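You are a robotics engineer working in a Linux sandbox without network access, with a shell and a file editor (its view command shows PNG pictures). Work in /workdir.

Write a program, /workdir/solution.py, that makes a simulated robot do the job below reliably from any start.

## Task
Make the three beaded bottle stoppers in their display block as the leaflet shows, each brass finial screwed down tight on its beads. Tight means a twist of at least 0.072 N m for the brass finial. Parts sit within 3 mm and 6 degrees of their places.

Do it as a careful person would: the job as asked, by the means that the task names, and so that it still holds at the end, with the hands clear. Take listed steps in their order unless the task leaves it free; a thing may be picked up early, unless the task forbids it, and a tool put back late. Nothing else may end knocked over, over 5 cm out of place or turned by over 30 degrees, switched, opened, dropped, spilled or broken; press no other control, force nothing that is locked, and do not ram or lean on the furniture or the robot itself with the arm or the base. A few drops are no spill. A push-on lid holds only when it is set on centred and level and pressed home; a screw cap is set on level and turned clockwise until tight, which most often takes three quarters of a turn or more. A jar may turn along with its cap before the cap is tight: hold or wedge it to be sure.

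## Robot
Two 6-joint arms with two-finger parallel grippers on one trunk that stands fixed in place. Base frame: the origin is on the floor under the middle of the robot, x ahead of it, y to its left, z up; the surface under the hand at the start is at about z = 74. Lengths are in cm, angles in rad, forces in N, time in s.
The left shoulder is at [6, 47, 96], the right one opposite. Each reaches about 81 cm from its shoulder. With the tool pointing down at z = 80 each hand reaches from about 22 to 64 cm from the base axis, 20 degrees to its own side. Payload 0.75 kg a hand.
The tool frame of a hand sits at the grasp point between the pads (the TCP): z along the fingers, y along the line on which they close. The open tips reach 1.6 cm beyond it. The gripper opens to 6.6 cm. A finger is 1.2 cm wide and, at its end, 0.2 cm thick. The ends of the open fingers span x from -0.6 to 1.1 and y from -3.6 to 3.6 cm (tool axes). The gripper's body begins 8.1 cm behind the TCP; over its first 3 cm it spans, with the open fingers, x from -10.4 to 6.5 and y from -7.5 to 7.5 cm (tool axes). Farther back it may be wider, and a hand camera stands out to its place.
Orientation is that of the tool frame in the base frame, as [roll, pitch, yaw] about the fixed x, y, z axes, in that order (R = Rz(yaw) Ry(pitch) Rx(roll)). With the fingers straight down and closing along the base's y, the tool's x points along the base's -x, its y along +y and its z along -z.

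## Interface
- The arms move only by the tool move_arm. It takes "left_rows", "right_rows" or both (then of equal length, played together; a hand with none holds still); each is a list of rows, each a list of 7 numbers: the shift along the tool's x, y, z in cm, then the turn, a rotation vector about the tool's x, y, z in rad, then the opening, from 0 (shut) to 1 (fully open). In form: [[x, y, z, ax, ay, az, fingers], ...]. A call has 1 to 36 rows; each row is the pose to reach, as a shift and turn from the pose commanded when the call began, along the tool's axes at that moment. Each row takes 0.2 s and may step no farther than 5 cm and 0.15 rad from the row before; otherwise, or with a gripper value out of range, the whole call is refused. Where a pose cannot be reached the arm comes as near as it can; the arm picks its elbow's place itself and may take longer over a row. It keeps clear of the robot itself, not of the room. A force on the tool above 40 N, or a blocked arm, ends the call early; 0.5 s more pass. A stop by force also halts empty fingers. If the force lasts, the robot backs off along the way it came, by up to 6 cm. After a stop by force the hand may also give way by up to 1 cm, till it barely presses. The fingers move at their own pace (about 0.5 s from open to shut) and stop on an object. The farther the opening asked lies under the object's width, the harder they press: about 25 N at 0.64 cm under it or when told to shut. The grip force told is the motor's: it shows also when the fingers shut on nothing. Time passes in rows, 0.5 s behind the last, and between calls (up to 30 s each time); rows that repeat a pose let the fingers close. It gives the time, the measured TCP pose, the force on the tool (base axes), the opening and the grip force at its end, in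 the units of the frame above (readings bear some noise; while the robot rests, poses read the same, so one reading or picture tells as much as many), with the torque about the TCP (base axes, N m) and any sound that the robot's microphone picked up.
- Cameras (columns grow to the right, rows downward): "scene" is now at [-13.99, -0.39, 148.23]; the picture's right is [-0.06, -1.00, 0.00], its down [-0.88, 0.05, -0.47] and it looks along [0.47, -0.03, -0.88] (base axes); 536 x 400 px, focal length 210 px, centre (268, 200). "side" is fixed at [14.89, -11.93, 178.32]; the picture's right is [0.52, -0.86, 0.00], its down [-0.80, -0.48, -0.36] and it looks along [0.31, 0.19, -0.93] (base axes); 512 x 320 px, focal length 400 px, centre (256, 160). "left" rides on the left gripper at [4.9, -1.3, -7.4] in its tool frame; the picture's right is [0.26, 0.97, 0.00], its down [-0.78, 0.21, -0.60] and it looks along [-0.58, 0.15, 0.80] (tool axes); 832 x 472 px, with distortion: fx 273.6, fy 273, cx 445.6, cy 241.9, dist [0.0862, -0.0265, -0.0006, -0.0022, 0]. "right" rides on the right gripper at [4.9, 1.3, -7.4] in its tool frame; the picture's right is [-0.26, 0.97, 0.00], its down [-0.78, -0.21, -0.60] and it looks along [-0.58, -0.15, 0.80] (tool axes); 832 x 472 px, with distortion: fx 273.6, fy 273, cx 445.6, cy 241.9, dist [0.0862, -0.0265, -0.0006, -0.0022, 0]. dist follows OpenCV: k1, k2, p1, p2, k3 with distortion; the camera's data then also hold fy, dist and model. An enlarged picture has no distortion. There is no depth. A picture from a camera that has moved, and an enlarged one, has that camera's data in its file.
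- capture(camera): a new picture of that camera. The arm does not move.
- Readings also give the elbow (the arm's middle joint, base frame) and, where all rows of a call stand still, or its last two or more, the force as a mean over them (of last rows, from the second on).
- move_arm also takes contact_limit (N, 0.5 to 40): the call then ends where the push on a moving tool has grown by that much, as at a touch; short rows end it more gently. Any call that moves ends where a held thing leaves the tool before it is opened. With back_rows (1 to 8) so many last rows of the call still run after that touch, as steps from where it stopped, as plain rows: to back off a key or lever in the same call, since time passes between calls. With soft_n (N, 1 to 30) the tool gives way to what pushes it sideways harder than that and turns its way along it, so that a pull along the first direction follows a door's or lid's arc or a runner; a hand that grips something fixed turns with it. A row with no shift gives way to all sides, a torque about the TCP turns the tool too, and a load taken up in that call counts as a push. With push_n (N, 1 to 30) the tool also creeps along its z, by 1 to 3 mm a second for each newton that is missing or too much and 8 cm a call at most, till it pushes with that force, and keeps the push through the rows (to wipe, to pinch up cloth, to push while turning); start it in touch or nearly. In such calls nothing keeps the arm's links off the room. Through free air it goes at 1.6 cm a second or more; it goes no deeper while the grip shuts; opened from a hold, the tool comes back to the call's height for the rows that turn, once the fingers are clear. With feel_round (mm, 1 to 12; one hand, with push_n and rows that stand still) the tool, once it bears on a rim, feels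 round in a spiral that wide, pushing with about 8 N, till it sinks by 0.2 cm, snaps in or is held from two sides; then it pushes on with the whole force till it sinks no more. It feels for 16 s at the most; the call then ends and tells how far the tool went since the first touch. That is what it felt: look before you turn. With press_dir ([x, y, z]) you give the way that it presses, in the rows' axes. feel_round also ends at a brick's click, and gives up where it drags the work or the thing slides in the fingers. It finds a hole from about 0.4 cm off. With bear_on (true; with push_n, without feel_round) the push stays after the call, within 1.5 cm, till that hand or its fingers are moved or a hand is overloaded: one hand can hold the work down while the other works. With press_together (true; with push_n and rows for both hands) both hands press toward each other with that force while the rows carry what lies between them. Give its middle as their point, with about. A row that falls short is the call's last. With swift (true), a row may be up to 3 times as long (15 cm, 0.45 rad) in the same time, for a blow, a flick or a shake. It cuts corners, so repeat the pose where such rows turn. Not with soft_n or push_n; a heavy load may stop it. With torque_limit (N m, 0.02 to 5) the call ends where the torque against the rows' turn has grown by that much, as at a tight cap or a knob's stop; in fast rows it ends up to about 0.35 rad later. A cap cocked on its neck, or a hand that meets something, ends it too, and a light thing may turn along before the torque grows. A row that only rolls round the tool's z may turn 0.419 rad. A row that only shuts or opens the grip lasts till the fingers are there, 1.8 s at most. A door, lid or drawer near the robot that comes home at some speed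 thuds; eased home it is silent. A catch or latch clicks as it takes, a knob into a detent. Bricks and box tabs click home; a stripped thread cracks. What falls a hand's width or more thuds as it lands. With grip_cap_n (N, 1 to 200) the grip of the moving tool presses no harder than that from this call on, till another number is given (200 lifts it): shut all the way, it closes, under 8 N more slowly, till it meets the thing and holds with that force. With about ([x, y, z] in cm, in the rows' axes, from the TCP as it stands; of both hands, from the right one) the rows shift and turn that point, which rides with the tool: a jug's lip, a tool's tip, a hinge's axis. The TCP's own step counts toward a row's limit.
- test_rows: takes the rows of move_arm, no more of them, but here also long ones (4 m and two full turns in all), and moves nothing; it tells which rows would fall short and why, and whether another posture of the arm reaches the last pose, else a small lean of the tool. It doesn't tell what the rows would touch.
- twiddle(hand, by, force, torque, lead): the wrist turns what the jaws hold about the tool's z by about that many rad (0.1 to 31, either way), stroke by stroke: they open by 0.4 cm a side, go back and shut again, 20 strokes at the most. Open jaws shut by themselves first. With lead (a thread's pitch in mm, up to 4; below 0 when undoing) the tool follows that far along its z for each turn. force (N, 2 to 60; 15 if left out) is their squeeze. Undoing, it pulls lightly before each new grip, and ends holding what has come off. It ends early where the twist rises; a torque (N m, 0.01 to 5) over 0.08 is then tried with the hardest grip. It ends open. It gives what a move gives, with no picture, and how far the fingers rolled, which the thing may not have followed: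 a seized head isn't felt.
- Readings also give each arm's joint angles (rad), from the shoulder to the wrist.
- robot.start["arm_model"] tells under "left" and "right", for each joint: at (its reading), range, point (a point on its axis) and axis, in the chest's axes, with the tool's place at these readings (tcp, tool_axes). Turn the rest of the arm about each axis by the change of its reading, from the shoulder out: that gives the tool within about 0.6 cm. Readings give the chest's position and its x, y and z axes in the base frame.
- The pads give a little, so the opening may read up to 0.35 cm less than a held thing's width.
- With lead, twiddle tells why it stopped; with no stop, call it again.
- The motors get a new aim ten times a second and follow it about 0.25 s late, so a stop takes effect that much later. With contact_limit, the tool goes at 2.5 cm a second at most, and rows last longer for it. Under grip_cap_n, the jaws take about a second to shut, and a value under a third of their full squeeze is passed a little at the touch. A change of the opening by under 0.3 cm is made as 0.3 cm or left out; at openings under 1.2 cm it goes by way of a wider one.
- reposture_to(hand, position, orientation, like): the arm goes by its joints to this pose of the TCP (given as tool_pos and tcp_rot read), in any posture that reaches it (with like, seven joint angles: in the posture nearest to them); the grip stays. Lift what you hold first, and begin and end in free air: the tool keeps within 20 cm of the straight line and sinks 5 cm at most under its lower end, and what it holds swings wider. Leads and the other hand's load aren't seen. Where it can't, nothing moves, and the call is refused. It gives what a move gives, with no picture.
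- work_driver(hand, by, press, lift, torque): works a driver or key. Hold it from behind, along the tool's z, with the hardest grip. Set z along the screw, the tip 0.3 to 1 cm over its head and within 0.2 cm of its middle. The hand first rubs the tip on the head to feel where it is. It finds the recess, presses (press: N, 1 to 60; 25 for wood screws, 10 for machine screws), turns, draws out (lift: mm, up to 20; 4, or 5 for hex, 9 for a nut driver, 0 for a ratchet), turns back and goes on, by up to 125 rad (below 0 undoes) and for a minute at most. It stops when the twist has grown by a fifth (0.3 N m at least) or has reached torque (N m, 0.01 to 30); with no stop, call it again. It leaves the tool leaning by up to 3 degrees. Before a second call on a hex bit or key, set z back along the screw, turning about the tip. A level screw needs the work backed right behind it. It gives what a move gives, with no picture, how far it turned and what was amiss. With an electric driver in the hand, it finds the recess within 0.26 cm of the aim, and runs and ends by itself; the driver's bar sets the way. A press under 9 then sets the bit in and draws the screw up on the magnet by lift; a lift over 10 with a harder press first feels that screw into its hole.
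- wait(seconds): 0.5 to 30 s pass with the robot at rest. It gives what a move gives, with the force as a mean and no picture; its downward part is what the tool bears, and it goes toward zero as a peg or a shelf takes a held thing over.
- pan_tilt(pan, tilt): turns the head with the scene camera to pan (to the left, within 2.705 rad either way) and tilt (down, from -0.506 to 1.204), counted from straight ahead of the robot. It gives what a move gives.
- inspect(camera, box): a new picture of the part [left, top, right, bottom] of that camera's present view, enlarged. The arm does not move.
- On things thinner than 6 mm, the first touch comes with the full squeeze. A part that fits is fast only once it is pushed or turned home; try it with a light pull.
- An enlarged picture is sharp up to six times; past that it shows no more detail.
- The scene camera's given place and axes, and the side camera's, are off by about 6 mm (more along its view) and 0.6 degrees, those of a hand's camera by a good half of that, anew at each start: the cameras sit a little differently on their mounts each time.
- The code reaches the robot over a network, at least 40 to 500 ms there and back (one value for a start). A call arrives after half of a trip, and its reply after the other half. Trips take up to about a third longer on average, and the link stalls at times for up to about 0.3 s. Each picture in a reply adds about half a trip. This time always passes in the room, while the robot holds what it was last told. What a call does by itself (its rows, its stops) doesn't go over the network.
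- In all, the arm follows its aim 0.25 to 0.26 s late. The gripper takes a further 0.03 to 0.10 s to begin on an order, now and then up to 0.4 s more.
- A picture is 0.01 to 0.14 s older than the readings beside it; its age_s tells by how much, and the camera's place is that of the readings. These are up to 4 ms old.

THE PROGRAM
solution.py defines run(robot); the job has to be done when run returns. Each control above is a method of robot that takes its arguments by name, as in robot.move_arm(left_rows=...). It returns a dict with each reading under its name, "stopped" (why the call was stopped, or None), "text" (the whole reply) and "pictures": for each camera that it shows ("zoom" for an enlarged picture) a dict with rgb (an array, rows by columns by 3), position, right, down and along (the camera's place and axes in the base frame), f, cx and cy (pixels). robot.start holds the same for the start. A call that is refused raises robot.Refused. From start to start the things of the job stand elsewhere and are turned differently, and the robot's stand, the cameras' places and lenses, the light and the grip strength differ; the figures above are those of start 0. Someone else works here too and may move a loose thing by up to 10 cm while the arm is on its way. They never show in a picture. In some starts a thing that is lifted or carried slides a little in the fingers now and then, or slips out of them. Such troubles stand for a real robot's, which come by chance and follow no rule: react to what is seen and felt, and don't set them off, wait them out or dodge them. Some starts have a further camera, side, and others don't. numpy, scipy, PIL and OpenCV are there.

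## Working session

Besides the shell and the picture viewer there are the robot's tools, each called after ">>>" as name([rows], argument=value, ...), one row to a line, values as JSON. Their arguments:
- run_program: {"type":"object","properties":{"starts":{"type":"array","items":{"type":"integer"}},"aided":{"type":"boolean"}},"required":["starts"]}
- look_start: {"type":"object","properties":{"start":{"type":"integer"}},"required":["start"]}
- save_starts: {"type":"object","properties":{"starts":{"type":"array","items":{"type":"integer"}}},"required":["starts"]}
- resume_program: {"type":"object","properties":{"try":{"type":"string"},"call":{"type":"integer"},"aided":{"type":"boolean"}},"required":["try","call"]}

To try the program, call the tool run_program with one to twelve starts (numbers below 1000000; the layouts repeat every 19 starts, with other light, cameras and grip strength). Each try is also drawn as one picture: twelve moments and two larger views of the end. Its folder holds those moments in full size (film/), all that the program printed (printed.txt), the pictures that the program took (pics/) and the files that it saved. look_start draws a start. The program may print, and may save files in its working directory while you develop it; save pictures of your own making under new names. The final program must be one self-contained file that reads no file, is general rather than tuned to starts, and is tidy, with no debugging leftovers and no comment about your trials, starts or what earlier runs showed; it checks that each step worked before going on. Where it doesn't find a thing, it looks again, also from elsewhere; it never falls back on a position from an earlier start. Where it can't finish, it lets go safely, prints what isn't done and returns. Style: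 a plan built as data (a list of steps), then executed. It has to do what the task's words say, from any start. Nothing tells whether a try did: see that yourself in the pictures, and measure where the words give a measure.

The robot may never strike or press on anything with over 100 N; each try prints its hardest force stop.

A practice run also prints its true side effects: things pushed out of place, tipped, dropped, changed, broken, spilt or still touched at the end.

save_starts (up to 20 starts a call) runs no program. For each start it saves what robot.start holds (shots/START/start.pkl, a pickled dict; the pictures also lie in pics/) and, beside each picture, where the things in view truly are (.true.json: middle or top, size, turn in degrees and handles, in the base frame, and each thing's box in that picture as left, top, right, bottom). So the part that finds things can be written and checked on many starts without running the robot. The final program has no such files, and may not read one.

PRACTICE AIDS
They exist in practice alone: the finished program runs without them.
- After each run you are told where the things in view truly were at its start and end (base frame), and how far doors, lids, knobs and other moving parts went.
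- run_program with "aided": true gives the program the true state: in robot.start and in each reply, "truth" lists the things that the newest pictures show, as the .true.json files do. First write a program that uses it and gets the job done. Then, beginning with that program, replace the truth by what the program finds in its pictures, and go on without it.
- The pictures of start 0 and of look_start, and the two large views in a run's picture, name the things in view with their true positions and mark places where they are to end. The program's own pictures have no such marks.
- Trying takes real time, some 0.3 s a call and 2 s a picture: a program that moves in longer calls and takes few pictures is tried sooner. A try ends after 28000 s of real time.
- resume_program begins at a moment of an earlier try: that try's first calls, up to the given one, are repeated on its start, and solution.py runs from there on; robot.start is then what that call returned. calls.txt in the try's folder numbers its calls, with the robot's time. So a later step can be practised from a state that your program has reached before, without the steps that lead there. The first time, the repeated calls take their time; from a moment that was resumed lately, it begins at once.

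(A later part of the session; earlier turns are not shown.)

>>> run_program(starts=[111,112,113,114,115,116,118,119,120,125,126,129], aided=false)

```text
start 111: the program ran to its end; ended at 1774 s after 1017 calls; force stops 0; side effects: none; picture: runs/049_start111/film.png
truly, at the start (base frame, cm): stopper stem middle [52.1, -18.0, 76.5], turned -90.0 degrees; teal cube bead middle [38.1, 10.2, 76.1], turned -58.0 degrees; white round bead middle [55.0, 39.0, 76.1], turned 152.0 degrees; pink barrel bead middle [60.3, 33.9, 76.1], turned 7.0 degrees; stopper stem middle [52.1, -24.2, 76.5], turned -90.0 degrees; purple cube bead middle [43.8, 37.0, 76.1], turned -23.0 degrees; yellow round bead middle [53.6, 33.9, 76.1], turned 92.0 degrees; teal barrel bead middle [36.0, 1.2, 76.1], turned 82.0 degrees; stopper stem middle [52.1, -30.4, 76.5], turned -90.0 degrees; pink cube bead middle [32.0, 9.5, 76.1], turned 148.0 degrees; blue round bead middle [60.8, 25.3, 76.1], turned -56.0 degrees; white barrel bead middle [30.3, 0.6, 76.1], turned -166.0 degrees; brass finial middle [35.0, -26.5, 76.1], turned -87.0 degrees; brass finial middle [43.9, -6.3, 76.1], turned 100.0 degrees; brass finial middle [35.5, -16.8, 76.1], turned 177.0 degrees; beige project board middle [45.5, 1.0, 75.1], turned -90.0 degrees
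truly, at the end (base frame, cm): stopper stem middle [52.2, -6.1, 81.5], turned 0.0 degrees; teal cube bead middle [52.2, 7.9, 81.7], turned -92.0 degrees; white round bead middle [52.3, 7.9, 83.5], turned 12.0 degrees; pink barrel bead middle [52.3, 7.9, 85.3], turned -88.0 degrees; stopper stem middle [52.2, 7.9, 81.5], turned -121.0 degrees; purple cube bead middle [52.2, 1.0, 81.7], turned -91.0 degrees; yellow round bead middle [52.2, 1.0, 83.5], turned -68.0 degrees; teal barrel bead middle [52.2, 0.9, 85.3], turned -83.0 degrees; stopper stem middle [52.2, 0.9, 81.5], turned 180.0 degrees; pink cube bead middle [52.1, -6.2, 81.7], turned 180.0 degrees; blue round bead middle [52.2, -6.1, 83.5], turned 49.0 degrees; white barrel bead middle [52.1, -6.1, 85.3], turned -131.0 degrees; brass finial middle [52.2, -6.1, 87.0], turned -168.0 degrees; brass finial middle [52.2, 0.9, 87.0], turned -48.0 degrees; brass finial middle [52.2, 7.9, 87.0], turned 112.0 degrees; brown tray middle [45.0, -70.5, 75.1], turned -90.0 degrees
screw down the brass finial (right stopper): the right arm stopped: stopped in row 18 (right hand): the held thing left the tool; the commanded pose is now the measured one

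start 112: the program ran to its end; ended at 1866 s after 1074 calls; force stops 0; side effects: none; picture: runs/049_start112/film.png
truly, at the start (base frame, cm): stopper stem middle [52.1, -18.0, 76.5], turned -90.0 degrees; teal cube bead middle [29.8, 6.7, 76.1], turned -155.0 degrees; white round bead middle [60.7, 33.8, 76.1], turned 5.0 degrees; pink barrel bead middle [45.8, 36.4, 76.1], turned -26.0 degrees; stopper stem middle [52.1, -24.2, 76.5], turned -90.0 degrees; purple cube bead middle [47.9, 29.0, 76.1], turned -89.0 degrees; yellow round bead middle [35.1, 16.9, 76.1], turned -22.0 degrees; teal barrel bead middle [31.8, 12.9, 76.1], turned 126.0 degrees; stopper stem middle [52.1, -30.4, 76.5], turned -90.0 degrees; pink cube bead middle [42.2, 9.1, 76.1], turned -23.0 degrees; blue round bead middle [60.1, 17.7, 76.1], turned -140.0 degrees; white barrel bead middle [53.4, 39.0, 76.1], turned -145.0 degrees; brass finial middle [54.7, -35.6, 76.1], turned -5.0 degrees; brass finial middle [43.0, -35.6, 76.1], turned -46.0 degrees; brass finial middle [46.1, -39.9, 74.8], turned -170.0 degrees; beige project board middle [45.5, 1.0, 75.1], turned -90.0 degrees
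truly, at the end (base frame, cm): stopper stem middle [52.1, -6.1, 81.5], turned -179.0 degrees; teal cube bead middle [52.1, 8.0, 81.7], turned 179.0 degrees; white round bead middle [52.2, 8.0, 83.5], turned -92.0 degrees; pink barrel bead middle [52.1, 8.0, 85.3], turned -39.0 degrees; stopper stem middle [52.2, 8.0, 81.5], turned -121.0 degrees; purple cube bead middle [52.1, 1.0, 81.7], turned -1.0 degrees; yellow round bead middle [52.1, 1.1, 83.5], turned -88.0 degrees; teal barrel bead middle [52.1, 1.0, 85.3], turned 127.0 degrees; stopper stem middle [52.1, 1.0, 81.5], turned 2.0 degrees; pink cube bead middle [52.1, -6.0, 81.7], turned -180.0 degrees; blue round bead middle [52.1, -6.1, 83.5], turned 120.0 degrees; white barrel bead middle [52.1, -6.1, 85.3], turned 78.0 degrees; brass finial middle [52.1, -6.1, 87.0], turned -82.0 degrees; brass finial middle [52.1, 1.0, 87.0], turned 4.0 degrees; brass finial middle [52.2, 8.0, 87.0], turned 131.0 degrees; brown tray middle [45.0, -70.5, 75.1], turned -90.0 degrees

start 113: the program ran to its end; ended at 1963 s after 1003 calls; force stops 0; side effects: none; picture: runs/049_start113/film.png
truly, at the start (base frame, cm): stopper stem middle [52.1, -18.0, 76.5], turned -90.0 degrees; teal cube bead middle [27.3, 15.4, 74.9], turned -65.0 degrees; white round bead middle [41.5, 8.9, 76.1], turned -6.0 degrees; pink barrel bead middle [46.7, 29.9, 76.1], turned 127.0 degrees; stopper stem middle [52.1, -24.2, 76.5], turned -90.0 degrees; purple cube bead middle [51.4, 35.0, 76.1], turned -166.0 degrees; yellow round bead middle [36.2, -6.7, 76.1], turned 120.0 degrees; teal barrel bead middle [58.6, 23.7, 76.1], turned 58.0 degrees; stopper stem middle [52.1, -30.4, 76.5], turned -90.0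 degrees; pink cube bead middle [38.8, 15.0, 76.1], turned 31.0 degrees; blue round bead middle [34.6, 12.3, 76.1], turned 148.0 degrees; white barrel bead middle [48.7, 25.8, 76.1], turned 138.0 degrees; brass finial middle [35.5, -1.8, 76.1], turned 62.0 degrees; brass finial middle [35.2, 8.3, 76.1], turned 25.0 degrees; brass finial middle [50.3, -13.1, 76.1], turned -121.0 degrees; beige project board middle [45.5, 1.0, 75.1], turned -90.0 degrees
truly, at the end (base frame, cm): stopper stem middle [51.9, -6.2, 81.5], turned 61.0 degrees; teal cube bead middle [52.1, 7.9, 81.7], turned 179.0 degrees; white round bead middle [52.1, 7.9, 83.5], turned -111.0 degrees; pink barrel bead middle [52.1, 7.9, 85.3], turned -66.0 degrees; stopper stem middle [52.1, 7.9, 81.5], turned 178.0 degrees; purple cube bead middle [52.0, 0.9, 81.7], turned -90.0 degrees; yellow round bead middle [52.0, 1.0, 83.5], turned -180.0 degrees; teal barrel bead middle [52.0, 0.9, 85.3], turned 85.0 degrees; stopper stem middle [52.0, 0.9, 81.5], turned 0.0 degrees; pink cube bead middle [52.0, -6.1, 81.7], turned -179.0 degrees; blue round bead middle [51.9, -6.1, 83.5], turned -122.0 degrees; white barrel bead middle [51.9, -6.1, 85.3], turned -32.0 degrees; brass finial middle [52.1, 7.9, 87.0], turned -50.0 degrees; brass finial middle [52.0, 0.9, 87.0], turned 36.0 degrees; brass finial middle [51.9, -6.2, 87.0], turned -90.0 degrees; brown tray middle [45.0, -70.5, 75.1], turned -90.0 degrees

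start 114: the program ran to its end; ended at 2314 s after 1072 calls; force stops 0; side effects: none; picture: runs/049_start114/film.png
truly, at the start (base frame, cm): stopper stem middle [52.1, -18.0, 76.5], turned -90.0 degrees; teal cube bead middle [32.1, 32.4, 76.1], turned 151.0 degrees; white round bead middle [39.4, 18.5, 76.1], turned -56.0 degrees; pink barrel bead middle [55.5, 20.2, 76.1], turned 123.0 degrees; stopper stem middle [52.1, -24.2, 76.5], turned -90.0 degrees; purple cube bead middle [40.5, 1.8, 76.1], turned -173.0 degrees; yellow round bead middle [57.6, 32.7, 76.1], turned 1.0 degrees; teal barrel bead middle [46.0, 31.0, 76.1], turned 95.0 degrees; stopper stem middle [52.1, -30.4, 76.5], turned -90.0 degrees; pink cube bead middle [27.6, 13.9, 74.9], turned -50.0 degrees; blue round bead middle [38.1, 13.8, 76.1], turned 145.0 degrees; white barrel bead middle [27.6, 35.5, 74.8], turned 45.0 degrees; brass finial middle [42.0, -17.7, 76.1], turned -150.0 degrees; brass finial middle [30.5, -6.0, 76.1], turned 142.0 degrees; brass finial middle [57.3, -13.5, 76.1], turned 31.0 degrees; beige project board middle [45.5, 1.0, 75.1], turned -90.0 degrees
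truly, at the end (base frame, cm): stopper stem middle [52.0, -6.1, 81.5], turned 179.0 degrees; teal cube bead middle [52.1, 8.0, 81.7], turned -3.0 degrees; white round bead middle [52.2, 7.9, 83.5], turned -25.0 degrees; pink barrel bead middle [52.2, 7.9, 85.3], turned 69.0 degrees; stopper stem middle [52.2, 8.0, 81.5], turned -123.0 degrees; purple cube bead middle [52.1, 1.0, 81.7], turned 89.0 degrees; yellow round bead middle [52.0, 0.9, 83.5], turned -125.0 degrees; teal barrel bead middle [52.0, 0.9, 85.3], turned 9.0 degrees; stopper stem middle [52.1, 0.9, 81.5], turned -180.0 degrees; pink cube bead middle [52.0, -6.1, 81.7], turned 90.0 degrees; blue round bead middle [52.0, -6.1, 83.5], turned 9.0 degrees; white barrel bead middle [52.0, -6.1, 85.3], turned -102.0 degrees; brass finial middle [52.0, -6.1, 87.0], turned 21.0 degrees; brass finial middle [52.2, 8.0, 87.0], turned 84.0 degrees; brass finial middle [52.1, 0.9, 87.0], turned -158.0 degrees; brown tray middle [45.0, -70.5, 75.1], turned -90.0 degrees

start 115: the program ran to its end; ended at 2053 s after 1005 calls; force stops 0; side effects: none; picture: runs/049_start115/film.png
truly, at the start (base frame, cm): stopper stem middle [52.1, -8.0, 76.5], turned -90.0 degrees; teal cube bead middle [55.6, 47.0, 76.1], turned 34.0 degrees; white round bead middle [43.2, 46.3, 76.1], turned -75.0 degrees; pink barrel bead middle [35.1, 13.1, 76.1], turned -33.0 degrees; stopper stem middle [52.1, -14.2, 76.5], turned -90.0 degrees; purple cube bead middle [51.5, 27.2, 76.1], turned -86.0 degrees; yellow round bead middle [59.0, 10.7, 76.1], turned -2.0 degrees; teal barrel bead middle [48.5, 46.5, 76.1], turned -120.0 degrees; stopper stem middle [52.1, -20.4, 76.5], turned -90.0 degrees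; pink cube bead middle [60.4, 30.2, 76.1], turned 26.0 degrees; blue round bead middle [28.6, 53.3, 75.1], turned 125.0 degrees; white barrel bead middle [50.4, 33.8, 76.1], turned 13.0 degrees; brass finial middle [54.1, -25.9, 76.1], turned 45.0 degrees; brass finial middle [41.4, 6.2, 76.1], turned 14.0 degrees; brass finial middle [29.6, 12.0, 76.1], turned 93.0 degrees; beige project board middle [45.5, 11.0, 75.1], turned -90.0 degrees
truly, at the end (base frame, cm): stopper stem middle [52.3, 18.0, 81.5], turned -177.0 degrees; teal cube bead middle [52.2, 18.0, 81.7], turned -89.0 degrees; white round bead middle [52.3, 18.0, 83.5], turned 124.0 degrees; pink barrel bead middle [52.3, 18.0, 85.3], turned -118.0 degrees; stopper stem middle [52.2, 4.0, 81.5], turned 60.0 degrees; purple cube bead middle [52.2, 11.0, 81.7], turned -89.0 degrees; yellow round bead middle [52.2, 11.1, 83.5], turned 1.0 degrees; teal barrel bead middle [52.2, 11.1, 85.3], turned 160.0 degrees; stopper stem middle [52.2, 11.0, 81.5], turned 0.0 degrees; pink cube bead middle [52.2, 4.0, 81.7], turned 91.0 degrees; blue round bead middle [52.2, 4.0, 83.5], turned -94.0 degrees; white barrel bead middle [52.2, 4.0, 85.3], turned 41.0 degrees; brass finial middle [52.2, 4.0, 87.0], turned 112.0 degrees; brass finial middle [52.2, 11.0, 87.0], turned 36.0 degrees; brass finial middle [52.3, 18.0, 87.0], turned 132.0 degrees; brown tray middle [45.0, -60.5, 75.1], turned -90.0 degrees

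start 116: the program ran to its end; ended at 2299 s after 1306 calls; force stops 0; side effects: none; picture: runs/049_start116/film.png
truly, at the start (base frame, cm): stopper stem middle [57.1, -23.0, 76.5], turned -90.0 degrees; teal cube bead middle [53.9, 28.0, 76.1], turned -34.0 degrees; white round bead middle [43.3, 4.9, 76.1], turned 66.0 degrees; pink barrel bead middle [45.2, 31.8, 76.1], turned 47.0 degrees; stopper stem middle [57.1, -29.2, 76.5], turned -90.0 degrees; purple cube bead middle [37.0, 31.1, 76.1], turned 137.0 degrees; yellow round bead middle [37.1, 22.2, 76.1], turned 24.0 degrees; teal barrel bead middle [55.7, 9.9, 76.1], turned -88.0 degrees; stopper stem middle [57.1, -35.4, 76.5], turned -90.0 degrees; pink cube bead middle [37.1, 10.7, 76.1], turned -175.0 degrees; blue round bead middle [36.9, 1.7, 76.1], turned -176.0 degrees; white barrel bead middle [46.3, -0.4, 76.1], turned 101.0 degrees; brass finial middle [53.0, -18.0, 76.1], turned 28.0 degrees; brass finial middle [40.4, -12.8, 76.1], turned 122.0 degrees; brass finial middle [65.2, -23.7, 76.1], turned 119.0 degrees; beige project board middle [50.5, -4.0, 75.1], turned -90.0 degrees
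truly, at the end (base frame, cm): stopper stem middle [56.5, -11.1, 81.5], turned 123.0 degrees; teal cube bead middle [56.9, 2.8, 81.7], turned -3.0 degrees; white round bead middle [56.9, 2.9, 83.5], turned 166.0 degrees; pink barrel bead middle [56.9, 2.9, 85.3], turned 42.0 degrees; stopper stem middle [57.0, 2.9, 81.5], turned 55.0 degrees; purple cube bead middle [56.7, -4.1, 81.7], turned -4.0 degrees; yellow round bead middle [56.7, -4.2, 83.5], turned -152.0 degrees; teal barrel bead middle [56.7, -4.1, 85.3], turned 127.0 degrees; stopper stem middle [56.7, -4.1, 81.5], turned 123.0 degrees; pink cube bead middle [56.6, -11.1, 81.7], turned -90.0 degrees; blue round bead middle [56.5, -11.1, 83.5], turned -124.0 degrees; white barrel bead middle [56.6, -11.1, 85.3], turned 173.0 degrees; brass finial middle [56.5, -11.1, 87.0], turned 4.0 degrees; brass finial middle [57.0, 2.9, 87.0], turned -115.0 degrees; brass finial middle [56.7, -4.1, 87.0], turned -99.0 degrees
put on the purple cube (middle stopper): the purple cube is not where it was
screw down the brass finial (middle stopper): the right hand does not get to its place

start 118: the program ran to its end; ended at 1836 s after 1026 calls; force stops 0; side effects: none; picture: runs/049_start118/film.png
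truly, at the start (base frame, cm): stopper stem middle [52.1, -23.0, 76.5], turned -90.0 degrees; teal cube bead middle [40.7, 33.7, 76.1], turned -94.0 degrees; white round bead middle [30.8, 39.3, 74.9], turned 24.0 degrees; pink barrel bead middle [32.9, 12.8, 76.1], turned 70.0 degrees; stopper stem middle [52.1, -29.2, 76.5], turned -90.0 degrees; purple cube bead middle [47.6, 10.6, 76.1], turned 60.0 degrees; yellow round bead middle [43.6, 10.6, 76.1], turned -89.0 degrees; teal barrel bead middle [38.9, 7.8, 76.1], turned -10.0 degrees; stopper stem middle [52.1, -35.4, 76.5], turned -90.0 degrees; pink cube bead middle [44.1, 1.9, 76.1], turned -32.0 degrees; blue round bead middle [44.6, 19.5, 76.1], turned 39.0 degrees; white barrel bead middle [25.7, -3.5, 74.9], turned -150.0 degrees; brass finial middle [32.8, -33.4, 76.1], turned -172.0 degrees; brass finial middle [53.0, -39.1, 76.1], turned 180.0 degrees; brass finial middle [34.8, -8.7, 76.1], turned -100.0 degrees; beige project board middle [45.5, -4.0, 75.1], turned -90.0 degrees
truly, at the end (base frame, cm): stopper stem middle [51.7, -11.1, 81.5], turned -179.0 degrees; teal cube bead middle [51.9, 3.0, 81.7], turned -90.0 degrees; white round bead middle [52.0, 3.0, 83.5], turned -174.0 degrees; pink barrel bead middle [52.0, 3.0, 85.3], turned -174.0 degrees; stopper stem middle [51.8, -4.1, 81.5], turned -179.0 degrees; purple cube bead middle [51.8, -4.0, 81.7], turned 0.0 degrees; yellow round bead middle [51.8, -4.1, 83.5], turned 123.0 degrees; teal barrel bead middle [51.8, -4.1, 85.3], turned -157.0 degrees; stopper stem middle [51.9, 3.0, 81.5], turned 60.0 degrees; pink cube bead middle [51.7, -11.1, 81.7], turned -180.0 degrees; blue round bead middle [51.7, -11.1, 83.5], turned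 -95.0 degrees; white barrel bead middle [51.7, -11.1, 85.3], turned 9.0 degrees; brass finial middle [51.8, -4.1, 87.0], turned -62.0 degrees; brass finial middle [51.7, -11.1, 87.0], turned -71.0 degrees; brass finial middle [51.9, 3.0, 87.0], turned -72.0 degrees

start 119: the program ran to its end; ended at 2079 s after 1028 calls; force stops 0; side effects: none; picture: runs/049_start119/film.png
truly, at the start (base frame, cm): stopper stem middle [52.1, -18.0, 76.5], turned -90.0 degrees; teal cube bead middle [41.1, 42.4, 74.9], turned -87.0 degrees; white round bead middle [33.7, 18.1, 76.1], turned -61.0 degrees; pink barrel bead middle [60.1, 11.7, 76.1], turned -32.0 degrees; stopper stem middle [52.1, -24.2, 76.5], turned -90.0 degrees; purple cube bead middle [57.7, 22.8, 76.1], turned -154.0 degrees; yellow round bead middle [60.0, 7.4, 76.1], turned -10.0 degrees; teal barrel bead middle [47.7, 39.1, 76.1], turned 86.0 degrees; stopper stem middle [52.1, -30.4, 76.5], turned -90.0 degrees; pink cube bead middle [35.7, 38.3, 76.1], turned 132.0 degrees; blue round bead middle [36.9, 33.6, 76.1], turned 56.0 degrees; white barrel bead middle [31.8, 10.9, 76.1], turned -5.0 degrees; brass finial middle [45.0, -40.3, 74.9], turned 172.0 degrees; brass finial middle [36.9, 5.7, 76.1], turned -1.0 degrees; brass finial middle [58.6, -9.6, 76.1], turned 148.0 degrees; beige project board middle [45.5, 1.0, 75.1], turned -90.0 degrees
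truly, at the end (base frame, cm): stopper stem middle [52.0, -5.9, 81.5], turned 59.0 degrees; teal cube bead middle [52.0, 8.1, 81.7], turned -92.0 degrees; white round bead middle [52.1, 8.1, 83.5], turned 141.0 degrees; pink barrel bead middle [52.1, 8.1, 85.3], turned -64.0 degrees; stopper stem middle [52.1, 8.1, 81.5], turned -120.0 degrees; purple cube bead middle [52.0, 1.0, 81.7], turned -93.0 degrees; yellow round bead middle [52.0, 1.0, 83.5], turned -22.0 degrees; teal barrel bead middle [52.0, 1.0, 85.3], turned 5.0 degrees; stopper stem middle [52.0, 1.0, 81.5], turned 0.0 degrees; pink cube bead middle [52.1, -6.0, 81.7], turned -91.0 degrees; blue round bead middle [52.1, -5.9, 83.5], turned 141.0 degrees; white barrel bead middle [52.0, -5.9, 85.3], turned 87.0 degrees; brass finial middle [52.0, -5.9, 87.0], turned -144.0 degrees; brass finial middle [52.0, 1.0, 87.0], turned -44.0 degrees; brass finial middle [52.1, 8.1, 87.0], turned 33.0 degrees; brown tray middle [45.0, -70.5, 75.1], turned -90.0 degrees
put on the brass finial (left stopper): the right arm stopped: stopped in row 4 (right hand): the held thing left the tool; the commanded pose is now the measured one

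start 120: the program ran to its end; ended at 2546 s after 1297 calls; force stops 0; side effects: none; picture: runs/049_start120/film.png
truly, at the start (base frame, cm): stopper stem middle [57.1, -23.0, 76.5], turned -90.0 degrees; teal cube bead middle [34.9, 35.2, 76.1], turned 120.0 degrees; white round bead middle [43.3, 24.7, 76.1], turned -171.0 degrees; pink barrel bead middle [40.8, 12.0, 76.1], turned 144.0 degrees; stopper stem middle [57.1, -29.2, 76.5], turned -90.0 degrees; purple cube bead middle [32.1, 13.0, 74.9], turned -3.0 degrees; yellow round bead middle [40.4, -14.4, 76.1], turned -33.0 degrees; teal barrel bead middle [56.9, 11.7, 76.1], turned -113.0 degrees; stopper stem middle [57.1, -35.4, 76.5], turned -90.0 degrees; pink cube bead middle [58.7, 35.5, 76.1], turned -48.0 degrees; blue round bead middle [59.3, 17.4, 76.1], turned -171.0 degrees; white barrel bead middle [36.2, 18.1, 76.1], turned 3.0 degrees; brass finial middle [43.9, 3.6, 76.1], turned 17.0 degrees; brass finial middle [42.3, -5.3, 76.1], turned -55.0 degrees; beige project board middle [50.5, -4.0, 75.1], turned -90.0 degrees; display block middle [57.0, -4.0, 77.3], turned -90.0 degrees
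truly, at the end (base frame, cm): stopper stem middle [56.9, -11.1, 81.5], turned 2.0 degrees; teal cube bead middle [57.1, 2.9, 81.7], turned 179.0 degrees; white round bead middle [57.1, 2.9, 83.5], turned 152.0 degrees; pink barrel bead middle [57.1, 2.9, 85.3], turned 78.0 degrees; stopper stem middle [57.1, 2.9, 81.5], turned -59.0 degrees; purple cube bead middle [57.1, -4.1, 81.7], turned 176.0 degrees; yellow round bead middle [57.0, -4.1, 83.5], turned -144.0 degrees; teal barrel bead middle [57.0, -4.2, 85.3], turned 100.0 degrees; stopper stem middle [57.0, -4.1, 81.5], turned 178.0 degrees; pink cube bead middle [56.9, -11.2, 81.7], turned -2.0 degrees; blue round bead middle [56.9, -11.1, 83.5], turned 133.0 degrees; white barrel bead middle [56.9, -11.1, 85.3], turned 14.0 degrees; brass finial middle [57.0, -4.1, 87.0], turned 65.0 degrees; brass finial middle [57.1, 2.9, 87.0], turned -105.0 degrees; brass finial middle [56.9, -11.1, 87.0], turned 45.0 degrees
put on the teal cube (left stopper): the left hand does not get to its place

start 125: the program ran to its end; ended at 2080 s after 1243 calls; force stops 0; side effects: none; picture: runs/049_start125/film.png
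truly, at the start (base frame, cm): stopper stem middle [52.1, -18.0, 76.5], turned -90.0 degrees; teal cube bead middle [34.4, 35.1, 76.1], turned -105.0 degrees; white round bead middle [57.8, 16.5, 76.1], turned 128.0 degrees; pink barrel bead middle [58.9, 22.4, 76.1], turned 111.0 degrees; stopper stem middle [52.1, -24.2, 76.5], turned -90.0 degrees; purple cube bead middle [33.0, 14.1, 76.1], turned 165.0 degrees; yellow round bead middle [56.0, 40.8, 76.1], turned 151.0 degrees; teal barrel bead middle [43.6, 11.1, 76.1], turned -27.0 degrees; stopper stem middle [52.1, -30.4, 76.5], turned -90.0 degrees; pink cube bead middle [48.5, 34.6, 76.1], turned 106.0 degrees; blue round bead middle [34.2, 6.5, 76.1], turned 171.0 degrees; white barrel bead middle [61.4, 29.8, 76.1], turned -126.0 degrees; brass finial middle [39.6, -6.0, 76.1], turned -158.0 degrees; brass finial middle [38.8, 5.1, 76.1], turned -87.0 degrees; brass finial middle [31.1, -27.6, 76.1], turned 151.0 degrees; beige project board middle [45.5, 1.0, 75.1], turned -90.0 degrees
truly, at the end (base frame, cm): stopper stem middle [50.4, -6.3, 81.5], turned 58.0 degrees; teal cube bead middle [51.7, 7.7, 81.7], turned 88.0 degrees; white round bead middle [51.7, 7.7, 83.5], turned 65.0 degrees; pink barrel bead middle [51.8, 7.7, 85.3], turned 42.0 degrees; stopper stem middle [51.1, 0.7, 81.5], turned 175.0 degrees; purple cube bead middle [51.1, 0.8, 81.7], turned -7.0 degrees; yellow round bead middle [51.1, 0.8, 83.5], turned 13.0 degrees; teal barrel bead middle [51.1, 0.8, 85.3], turned -173.0 degrees; stopper stem middle [51.8, 7.7, 81.5], turned -125.0 degrees; pink cube bead middle [50.4, -6.3, 81.7], turned 178.0 degrees; blue round bead middle [50.5, -6.4, 83.5], turned -94.0 degrees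; white barrel bead middle [50.5, -6.3, 85.3], turned -94.0 degrees; brass finial middle [51.8, 7.7, 87.0], turned 155.0 degrees; brass finial middle [51.1, 0.7, 87.0], turned 102.0 degrees; brass finial middle [50.4, -6.3, 87.0], turned -179.0 degrees; brown tray middle [45.0, -70.5, 75.1], turned -90.0 degrees

start 126: the program ran to its end; ended at 2524 s after 1270 calls; force stops 1, the hardest at 43 N; side effects: none; picture: runs/049_start126/film.png
truly, at the start (base frame, cm): stopper stem middle [52.1, 2.0, 76.5], turned -90.0 degrees; teal cube bead middle [27.7, 28.8, 74.9], turned 49.0 degrees; white round bead middle [43.3, 27.9, 76.1], turned -51.0 degrees; pink barrel bead middle [60.3, 36.7, 76.1], turned 179.0 degrees; stopper stem middle [52.1, -4.2, 76.5], turned -90.0 degrees; purple cube bead middle [43.8, 62.3, 74.9], turned 1.0 degrees; yellow round bead middle [42.6, 22.7, 76.1], turned 78.0 degrees; teal barrel bead middle [40.4, 62.4, 74.9], turned -21.0 degrees; stopper stem middle [52.1, -10.4, 76.5], turned -90.0 degrees; pink cube bead middle [60.6, 17.0, 76.1], turned 166.0 degrees; blue round bead middle [51.9, 57.7, 76.1], turned 100.0 degrees; white barrel bead middle [60.8, 46.4, 76.1], turned 6.0 degrees; brass finial middle [31.2, -4.8, 76.1], turned 169.0 degrees; brass finial middle [44.2, 7.2, 76.1], turned 96.0 degrees; brass finial middle [31.8, -9.4, 76.1], turned -168.0 degrees; display block middle [52.0, 21.0, 77.3], turned -90.0 degrees
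truly, at the end (base frame, cm): stopper stem middle [52.3, 14.0, 81.5], turned -179.0 degrees; teal cube bead middle [52.3, 27.9, 81.7], turned 93.0 degrees; white round bead middle [52.3, 27.9, 83.5], turned -145.0 degrees; pink barrel bead middle [52.3, 27.9, 85.3], turned 166.0 degrees; stopper stem middle [52.3, 21.0, 81.5], turned -179.0 degrees; purple cube bead middle [52.3, 21.0, 81.7], turned 178.0 degrees; yellow round bead middle [52.4, 21.0, 83.5], turned 15.0 degrees; teal barrel bead middle [52.3, 21.0, 85.3], turned -42.0 degrees; stopper stem middle [52.3, 27.9, 81.5], turned -115.0 degrees; pink cube bead middle [52.2, 14.0, 81.7], turned 90.0 degrees; blue round bead middle [52.2, 14.0, 83.5], turned -21.0 degrees; white barrel bead middle [52.2, 14.0, 85.3], turned -101.0 degrees; brass finial middle [52.3, 27.9, 87.0], turned -171.0 degrees; brass finial middle [52.3, 14.0, 87.0], turned 15.0 degrees; brass finial middle [52.3, 21.0, 87.0], turned -70.0 degrees; brown tray middle [45.0, -50.5, 75.1], turned -90.0 degrees
put on the teal cube (left stopper): the left arm stopped: stopped in row 2 (left hand): the force on the tool passed its limit at 43 N (the readings are from after the stop); the commanded pose is now the measured one

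start 129: the program ran to its end; ended at 2062 s after 1050 calls; force stops 0; side effects: none; picture: runs/049_start129/film.png
truly, at the start (base frame, cm): stopper stem middle [57.1, -23.0, 76.5], turned -90.0 degrees; teal cube bead middle [34.8, 13.2, 76.1], turned 69.0 degrees; white round bead middle [45.6, -0.7, 76.1], turned 22.0 degrees; pink barrel bead middle [37.8, 35.6, 76.1], turned -31.0 degrees; stopper stem middle [57.1, -29.2, 76.5], turned -90.0 degrees; purple cube bead middle [36.5, 26.8, 76.1], turned 0.0 degrees; yellow round bead middle [65.5, 20.9, 76.1], turned -14.0 degrees; teal barrel bead middle [54.9, 35.4, 76.1], turned -132.0 degrees; stopper stem middle [57.1, -35.4, 76.5], turned -90.0 degrees; pink cube bead middle [38.7, 18.2, 76.1], turned 11.0 degrees; blue round bead middle [49.1, 18.2, 76.1], turned -109.0 degrees; white barrel bead middle [46.4, 7.6, 76.1], turned -37.0 degrees; brass finial middle [47.0, -19.7, 76.1], turned -164.0 degrees; brass finial middle [36.7, -41.6, 76.1], turned -65.0 degrees; brass finial middle [38.5, -15.1, 76.1], turned 74.0 degrees; beige project board middle [50.5, -4.0, 75.1], turned -90.0 degrees
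truly, at the end (base frame, cm): stopper stem middle [57.0, -11.0, 81.5], turned -147.0 degrees; teal cube bead middle [57.1, 3.0, 81.7], turned 90.0 degrees; white round bead middle [57.1, 3.0, 83.5], turned -18.0 degrees; pink barrel bead middle [57.1, 3.0, 85.3], turned -108.0 degrees; stopper stem middle [57.1, 3.0, 81.5], turned -119.0 degrees; purple cube bead middle [57.1, -4.0, 81.7], turned -90.0 degrees; yellow round bead middle [57.1, -4.0, 83.5], turned -132.0 degrees; teal barrel bead middle [57.1, -4.0, 85.3], turned -178.0 degrees; stopper stem middle [57.1, -4.0, 81.5], turned -121.0 degrees; pink cube bead middle [57.0, -11.0, 81.7], turned -55.0 degrees; blue round bead middle [57.1, -11.0, 83.5], turned 123.0 degrees; white barrel bead middle [57.0, -11.0, 85.3], turned -153.0 degrees; brass finial middle [57.0, -11.0, 87.4], turned -119.0 degrees; brass finial middle [57.1, -4.0, 87.0], turned 151.0 degrees; brass finial middle [57.1, 3.0, 87.0], turned -45.0 degrees
screw down the brass finial (right stopper): the jaws find no hold on the finial
screw down the brass finial (right stopper): the jaws find no hold on the finial
screw down the brass finial (right stopper): the jaws find no hold on the finial
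screw down the brass finial (right stopper): the jaws find no hold on the finial
screw down the brass finial (right stopper): the jaws find no hold on the finial
screw down the brass finial (right stopper): the jaws find no hold on the finial
Not done: screw down the brass finial (right stopper).
```

```bash
cd /workdir; cmp solution.py final_a.py && echo same; ls runs/049_start129; cat runs/049_start129/printed.txt; tail -n 5 runs/049_start129/calls.txt | cut -c1-400; ls runs/049_start129/pics | wc -l
```

```text
same
calls.txt
film
film.png
pics
printed.txt
solution.py
screw down the brass finial (right stopper): the jaws find no hold on the finial
screw down the brass finial (right stopper): the jaws find no hold on the finial
screw down the brass finial (right stopper): the jaws find no hold on the finial
screw down the brass finial (right stopper): the jaws find no hold on the finial
screw down the brass finial (right stopper): the jaws find no hold on the finial
screw down the brass finial (right stopper): the jaws find no hold on the finial
Not done: screw down the brass finial (right stopper).
1046 2053.2 s move_arm
1047 2055.1 s move_arm
1048 2056.2 s move_arm
1049 2057.9 s move_arm
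1050 2062.1 s move_arm
546
```

View /workdir/runs/049_start129/film.png

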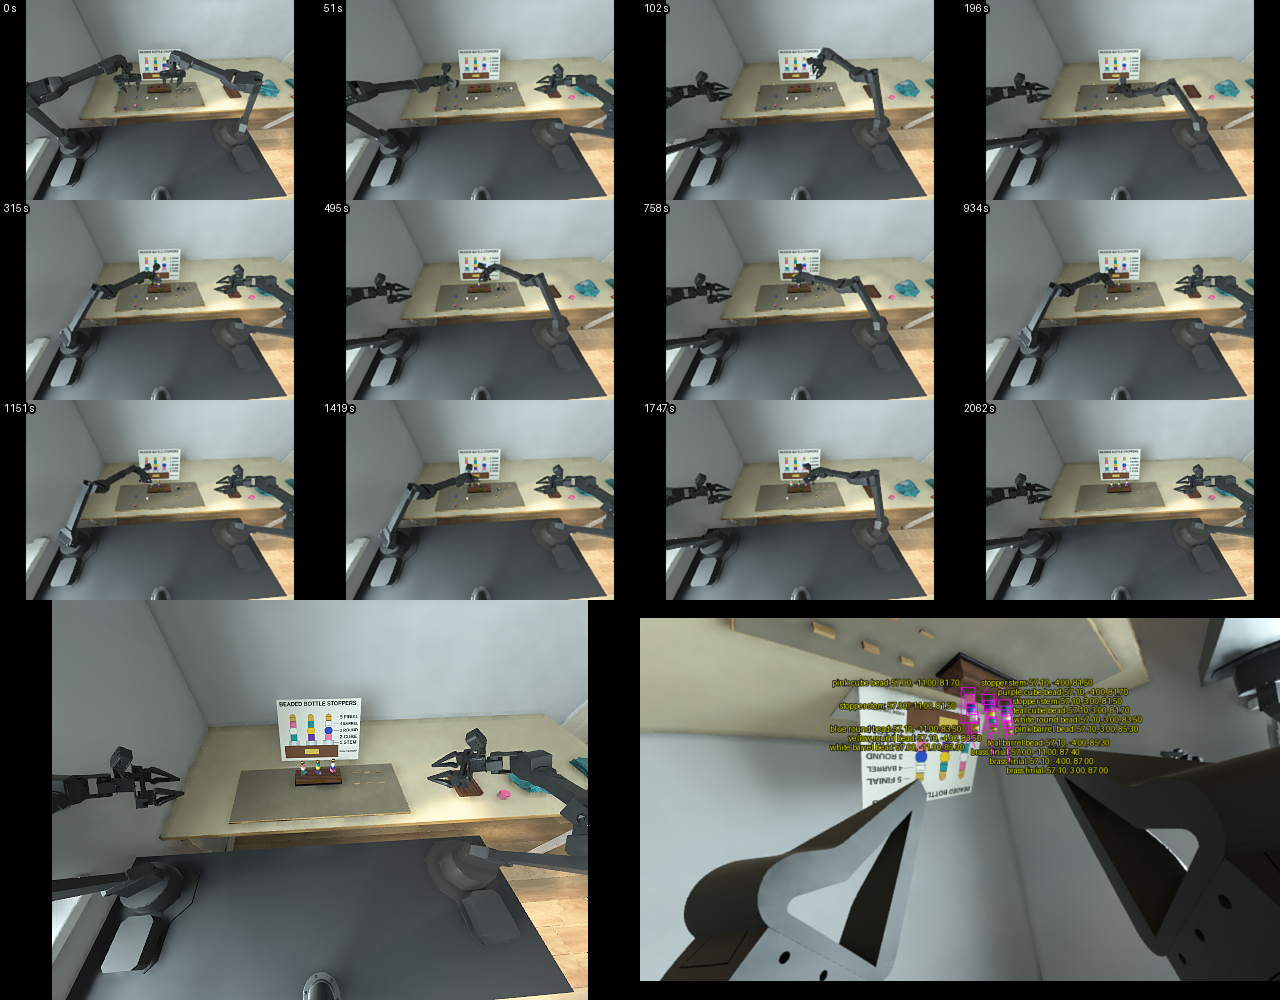

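View /workdir/runs/049_start125/film.png

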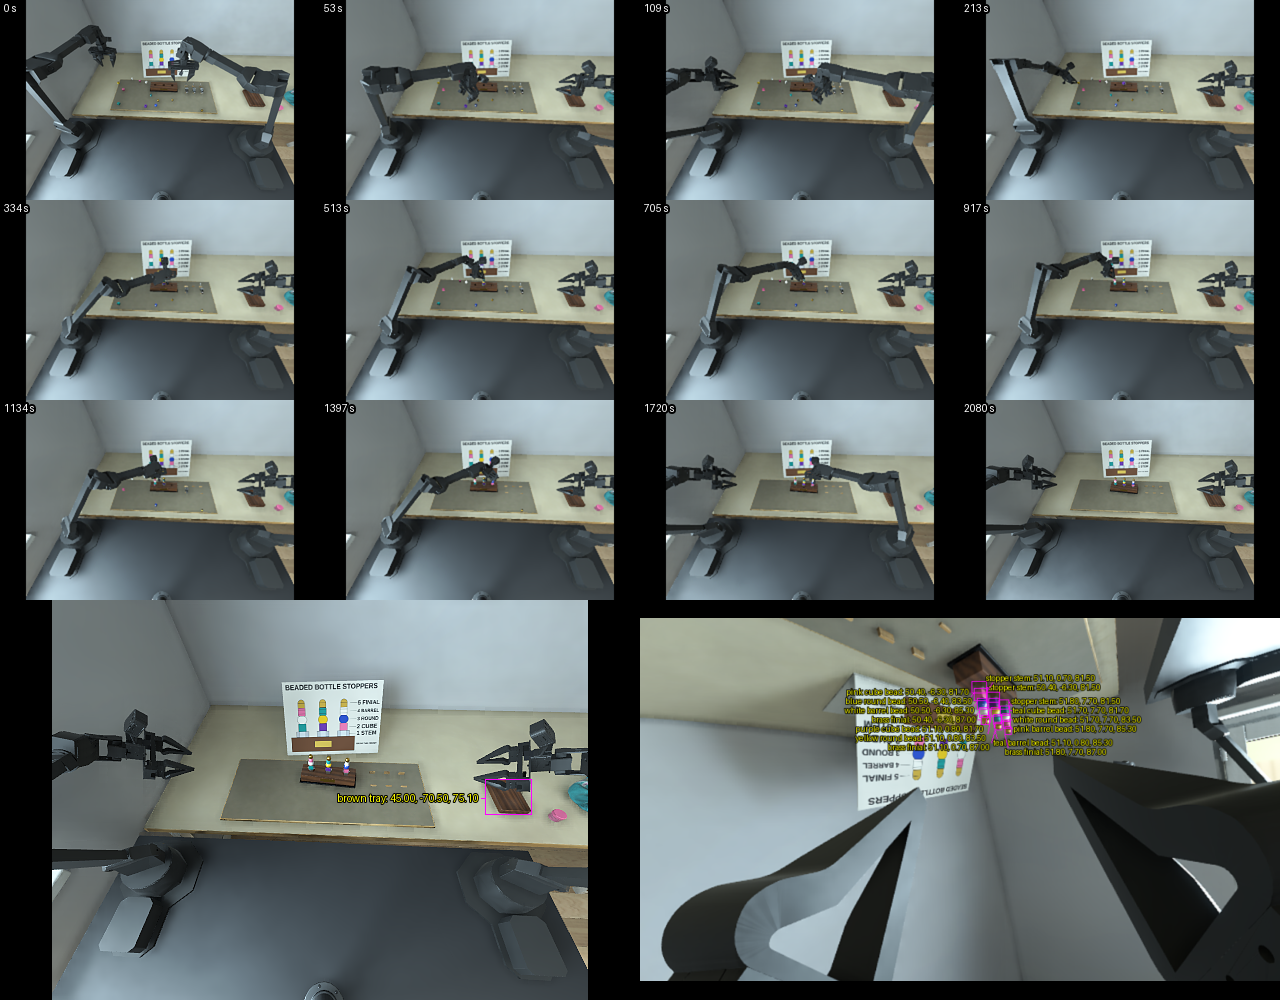

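```bash
cd /workdir; for d in runs/048_*; do echo "== $d"; grep -h "gripped brass" $d/log.txt | cut -c1-110; grep -h "   hold" $d/log.txt | awk '{print $(NF-1)}' | sort -n | uniq -c | awk '{printf "%s:%s ", $2,$1}'; echo; done 2>&1 | head -120
```

```text
== runs/048_start101
 193  342.9 gripped brass finial 1.48 [ 0.33 -0.    1.1 ] [0.22 0.   1.08]
 632 1015.7 gripped brass finial 1.48 [ 0.33 -0.11  1.11] [0.22 0.   1.08]
1127 1794.8 gripped brass finial 1.44 [ 0.24 -0.03  1.06] [0.22 0.   1.08]
1139 1819.0 gripped brass finial 1.44 [0.26 0.05 1.14] [0.22 0.   1.08]
1.44:102 1.48:39 1.52:1 
== runs/048_start103
 225  427.6 gripped brass finial 1.44 [ 0.33 -0.14  0.97] [0.22 0.   1.08]
 539 1002.7 gripped brass finial 1.52 [ 0.24 -0.02  1.05] [0.22 0.   1.08]
 842 1574.3 gripped brass finial 1.44 [0.17 0.01 1.19] [ 0.22 -0.    1.08]
1.44:23 1.48:49 1.52:17 
== runs/048_start104
 199  351.1 gripped brass finial 1.5 [ 0.25 -0.09  1.06] [0.22 0.   1.08]
 513  967.8 gripped brass finial 1.5 [0.15 0.04 1.06] [0.22 0.   1.08]
 827 1593.3 gripped brass finial 1.5 [ 0.25 -0.09  1.13] [0.22 0.   1.08]
1.44:27 1.47:30 1.5:32 
== runs/048_start105
 175  268.8 gripped brass finial 1.5 [ 0.09 -0.02  1.1 ] [ 0.22 -0.    1.08]
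 483  808.9 gripped brass finial 1.46 [ 0.33 -0.07  1.09] [0.22 0.   1.08]
 768 1314.9 gripped brass finial 1.48 [0.27 0.01 1.05] [0.22 0.   1.08]
1.45:26 1.46:18 1.48:15 1.5:30 
== runs/048_start107
 208  394.4 gripped brass finial 1.46 [ 0.36 -0.12  1.17] [ 0.22 -0.    1.08]
 513 1035.5 gripped brass finial 1.49 [0.15 0.06 1.08] [0.22 0.   1.08]
 815 1631.6 gripped brass finial 1.49 [-0.01 -0.13  0.97] [ 0.22 -0.    1.08]
1.46:38 1.49:46 1.52:4 
== runs/048_start108
 176  284.4 gripped brass finial 1.48 [ 0.25 -0.08  1.11] [0.22 0.   1.08]
 657 1059.0 gripped brass finial 1.49 [0.26 0.01 1.04] [0.22 0.   1.08]
1057 1763.0 gripped brass finial 1.49 [0.2  0.07 1.1 ] [0.22 0.   1.08]
0.0:1 1.46:66 1.48:16 1.49:34 1.51:12 
== runs/048_start109
 192  352.4 gripped brass finial 1.45 [0.09 0.03 1.1 ] [ 0.22 -0.    1.08]
 490  958.2 gripped brass finial 1.44 [ 0.33 -0.01  1.17] [0.22 0.   1.08]
 797 1599.8 gripped brass finial 1.45 [0.25 0.05 1.13] [ 0.22 -0.    1.08]
1.43:1 1.44:13 1.45:15 1.47:10 1.48:45 
== runs/048_start110
 188  298.7 gripped brass finial 1.47 [0.3  0.07 1.04] [0.22 0.   1.08]
 536  864.9 gripped brass finial 1.49 [ 0.23 -0.11  1.07] [0.22 0.   1.08]
 897 1481.8 gripped brass finial 1.45 [0.21 0.03 1.08] [0.22 0.   1.08]
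1.44:38 1.45:9 1.46:2 1.47:6 1.48:18 1.49:28 
== runs/048_start95
 175  264.0 gripped brass finial 1.51 [0.09 0.06 1.05] [0.22 0.   1.08]
 505  815.4 gripped brass finial 1.44 [ 0.35 -0.01  1.08] [0.22 0.   1.08]
 815 1432.2 gripped brass finial 1.46 [0.19 0.07 1.06] [0.22 0.   1.08]
1.46:17 1.49:38 1.51:38 
== runs/048_start96
 185  359.0 gripped brass finial 1.44 [ 0.3  -0.08  1.11] [0.22 0.   1.08]
 507 1004.1 gripped brass finial 1.44 [0.26 0.   1.04] [0.22 0.   1.08]
 854 1738.6 gripped brass finial 1.48 [ 0.23 -0.05  1.07] [0.22 0.   1.08]
1.44:27 1.48:31 1.52:32 
== runs/048_start97
 180  313.5 gripped brass finial 1.47 [0.37 0.   1.15] [0.22 0.   1.08]
 509  945.2 gripped brass finial 1.49 [ 0.23 -0.04  1.14] [0.22 0.   1.08]
 994 1727.2 gripped brass finial 1.49 [ 0.26 -0.03  1.05] [ 0.22 -0.    1.08]
1.45:82 1.47:20 1.49:20 
== runs/048_start98
 208  334.1 gripped brass finial 1.5 [0.18 0.1  1.06] [ 0.22 -0.    1.08]
 526  895.6 gripped brass finial 1.5 [0.26 0.07 1.08] [ 0.22 -0.    1.08]
 846 1453.7 gripped brass finial 1.47 [0.17 0.2  1.13] [0.22 0.   1.08]
1.45:18 1.47:25 1.5:35 1.52:16 
```

```bash
cd /workdir; ls runs/049_start129/pics | tail -n 90 | grep png | tr '\n' ' '; echo; cat runs/049_start129/pics/$(ls runs/049_start129/pics | grep json | tail -n 1); echo; sed -n '860,1050p' runs/049_start129/calls.txt | awk '{printf "%s:%s:%s  ", $1,$2,substr($4,1,4)}'; cat src/sh.py
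```

```text
820_zoom.png 825_zoom.png 838_zoom.png 845_zoom.png 846_zoom.png 851_zoom.png 852_zoom.png 856_zoom.png 857_zoom.png 860_zoom.png 872_zoom.png 880_zoom.png 881_zoom.png 886_zoom.png 887_zoom.png 891_zoom.png 892_zoom.png 895_zoom.png 907_zoom.png 913_zoom.png 914_zoom.png 917_zoom.png 918_zoom.png 923_zoom.png 924_zoom.png 926_zoom.png 934_zoom.png 935_zoom.png 939_zoom.png 940_zoom.png 944_zoom.png 945_zoom.png 947_zoom.png 952_zoom.png 953_zoom.png 958_zoom.png 959_zoom.png 963_zoom.png 964_zoom.png 966_zoom.png 967_zoom.png 970_zoom.png 991_zoom.png 992_zoom.png 995_zoom.png 
{"position": [55.24, -18.94, 92.32], "right": [-0.9541, 0.2781, 0.1114], "down": [0.2144, 0.3742, 0.9022], "along": [0.2092, 0.8847, -0.4166], "f": 453.0, "cx": 418.3, "cy": 382.3, "age_s": 0.09}
860:1748.2:insp  861:1753.9:move  862:1754.4:insp  863:1757.4:move  864:1758.8:move  865:1760.1:move  866:1761.5:move  867:1762.8:move  868:1764.8:move  869:1769.0:move  870:1769.4:insp  871:1770.1:insp  872:1772.6:move  873:1774.0:move  874:1775.9:move  875:1776.3:insp  876:1777.0:insp  877:1779.5:move  878:1780.8:move  879:1782.7:move  880:1783.2:insp  881:1783.8:insp  882:1789.3:move  883:1789.8:insp  884:1793.0:move  885:1794.4:move  886:1796.1:move  887:1799.7:move  888:1800.1:insp  889:1800.8:insp  890:1802.9:move  891:1804.2:move  892:1805.6:move  893:1807.5:move  894:1807.9:insp  895:1808.6:insp  896:1813.2:move  897:1814.3:move  898:1816.2:move  899:1816.6:insp  900:1817.3:insp  901:1822.2:move  902:1822.6:insp  903:1823.3:insp  904:1825.7:move  905:1828.3:move  906:1828.9:insp  907:1831.1:move  908:1832.5:move  909:1833.8:move  910:1835.2:move  911:1836.5:move  912:1837.9:move  913:1839.2:move  914:1840.5:move  915:1841.9:move  916:1843.2:move  917:1845.4:move  918:1846.7:move  919:1848.1:move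  920:1849.5:move  921:1850.8:move  922:1852.2:move  923:1853.3:move  924:1855.3:move  925:1859.2:move  926:1859.7:insp  927:1860.5:insp  928:1863.0:move  929:1865.6:move  930:1866.1:insp  931:1868.2:move  932:1869.5:move  933:1870.9:move  934:1872.3:move  935:1873.4:move  936:1874.7:move  937:1876.1:move  938:1877.4:move  939:1879.2:move  940:1880.6:move  941:1882.0:move  942:1884.1:move  943:1885.5:move  944:1887.4:move  945:1891.1:move  946:1891.5:insp  947:1892.2:insp  948:1894.5:move  949:1897.1:move  950:1897.5:insp  951:1899.7:move  952:1901.7:move  953:1903.1:move  954:1904.4:move  955:1906.2:move  956:1907.5:move  957:1909.2:move  958:1910.6:move  959:1911.9:move  960:1913.7:move  961:1914.8:move  962:1916.7:move  963:1920.5:move  964:1920.9:insp  965:1921.6:insp  966:1923.8:move  967:1926.5:move  968:1926.9:insp  969:1929.2:move  970:1930.5:move  971:1931.8:move  972:1933.2:move  973:1934.3:move  974:1935.6:move  975:1937.0:move  976:1938.3:move  977:1939.6:move  978:1941.0:move  979:1942.3:move  980:1943.7:move  981:1945.0:move  982:1946.3:move  983:1947.6:move  984:1948.8:move  985:1950.5:move  986:1954.1:move  987:1954.5:insp  988:1955.2:insp  989:1957.4:move  990:1960.0:move  991:1960.4:insp  992:1962.6:move  993:1964.8:move  994:1966.1:move  995:1967.4:move  996:1968.8:move  997:1970.1:move  998:1971.5:move  999:1972.8:move  1000:1974.1:move  1001:1975.5:move  1002:1976.8:move  1003:1978.2:move  1004:1979.5:move  1005:1980.8:move  1006:1982.2:move  1007:1983.5:move  1008:1985.7:move  1009:1987.1:move  1010:1988.8:move  1011:1992.6:move  1012:1993.1:insp  1013:1993.7:insp  1014:1996.3:move  1015:1998.9:move  1016:1999.3:insp  1017:2001.6:move  1018:2002.9:move  1019:2004.3:move  1020:2005.6:move  1021:2010.3:move  1022:2011.5:move  1023:2015.4:move  1024:2015.8:insp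  1025:2018.1:move  1026:2018.5:insp  1027:2020.8:move  1028:2022.2:move  1029:2026.9:move  1030:2028.3:move  1031:2032.2:move  1032:2032.6:insp  1033:2034.9:move  1034:2036.3:move  1035:2037.7:move  1036:2039.0:move  1037:2040.3:move  1038:2041.7:move  1039:2043.8:move  1040:2045.2:move  1041:2046.5:move  1042:2047.9:move  1043:2049.2:move  1044:2050.5:move  1045:2051.9:move  1046:2053.2:move  1047:2055.1:move  1048:2056.2:move  1049:2057.9:move  1050:2062.1:move  # python3 sh.py run n1 n2 ... -> /tmp/s.png  (sheet of shots)
import sys,glob,cv2,numpy as np
d=glob.glob('/workdir/runs/'+sys.argv[1]+'*')[0]
ims=[cv2.imread(f'{d}/shots/{int(n):04d}.jpg') for n in sys.argv[2:]]
ims=[cv2.resize(i,(624,354),interpolation=cv2.INTER_AREA) for i in ims if i is not None]
c=3 if len(ims)>4 else 2
while len(ims)%c: ims.append(ims[0]*0)
cv2.imwrite('/tmp/s.png',np.vstack([np.hstack(ims[i:i+c]) for i in range(0,len(ims),c)]))
```

```bash
cd /workdir; cat > /tmp/sheet.py <<'EOF'
import sys,glob,os,re,cv2,numpy as np
d='/workdir/runs/'+sys.argv[1]+'/pics'
F=sorted(glob.glob(d+'/*.png'),key=lambda f:int(os.path.basename(f).split('_')[0]))
C=[l.split() for l in open('/workdir/runs/'+sys.argv[1]+'/calls.txt') if l[0].isdigit()]
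P=[int(c[0]) for c in C if c[3] in('inspect','capture')]
F=[f for f in F if int(os.path.basename(f).split('_')[0])>0]
print(len(F),len(P))
M=dict(zip(P,F)) if len(F)==len(P) else dict(zip(P[::-1],F[::-1]))
a,b=int(sys.argv[2]),int(sys.argv[3]); step=int(sys.argv[4]) if len(sys.argv)>4 else 1
ims=[]
for n in [n for n in P if a<=n<=b][::step]:
    i=cv2.resize(cv2.imread(M[n]),(480,272),interpolation=cv2.INTER_AREA); cv2.putText(i,str(n),(4,20),0,.7,(0,255,255),2); ims.append(i)
c=4
while len(ims)%c: ims.append(ims[0]*0)
cv2.imwrite('/tmp/s.png',np.vstack([np.hstack(ims[i:i+c]) for i in range(0,len(ims),c)]))
EOF
python3 /tmp/sheet.py 049_start129 858 930
```

```text
269 269
```

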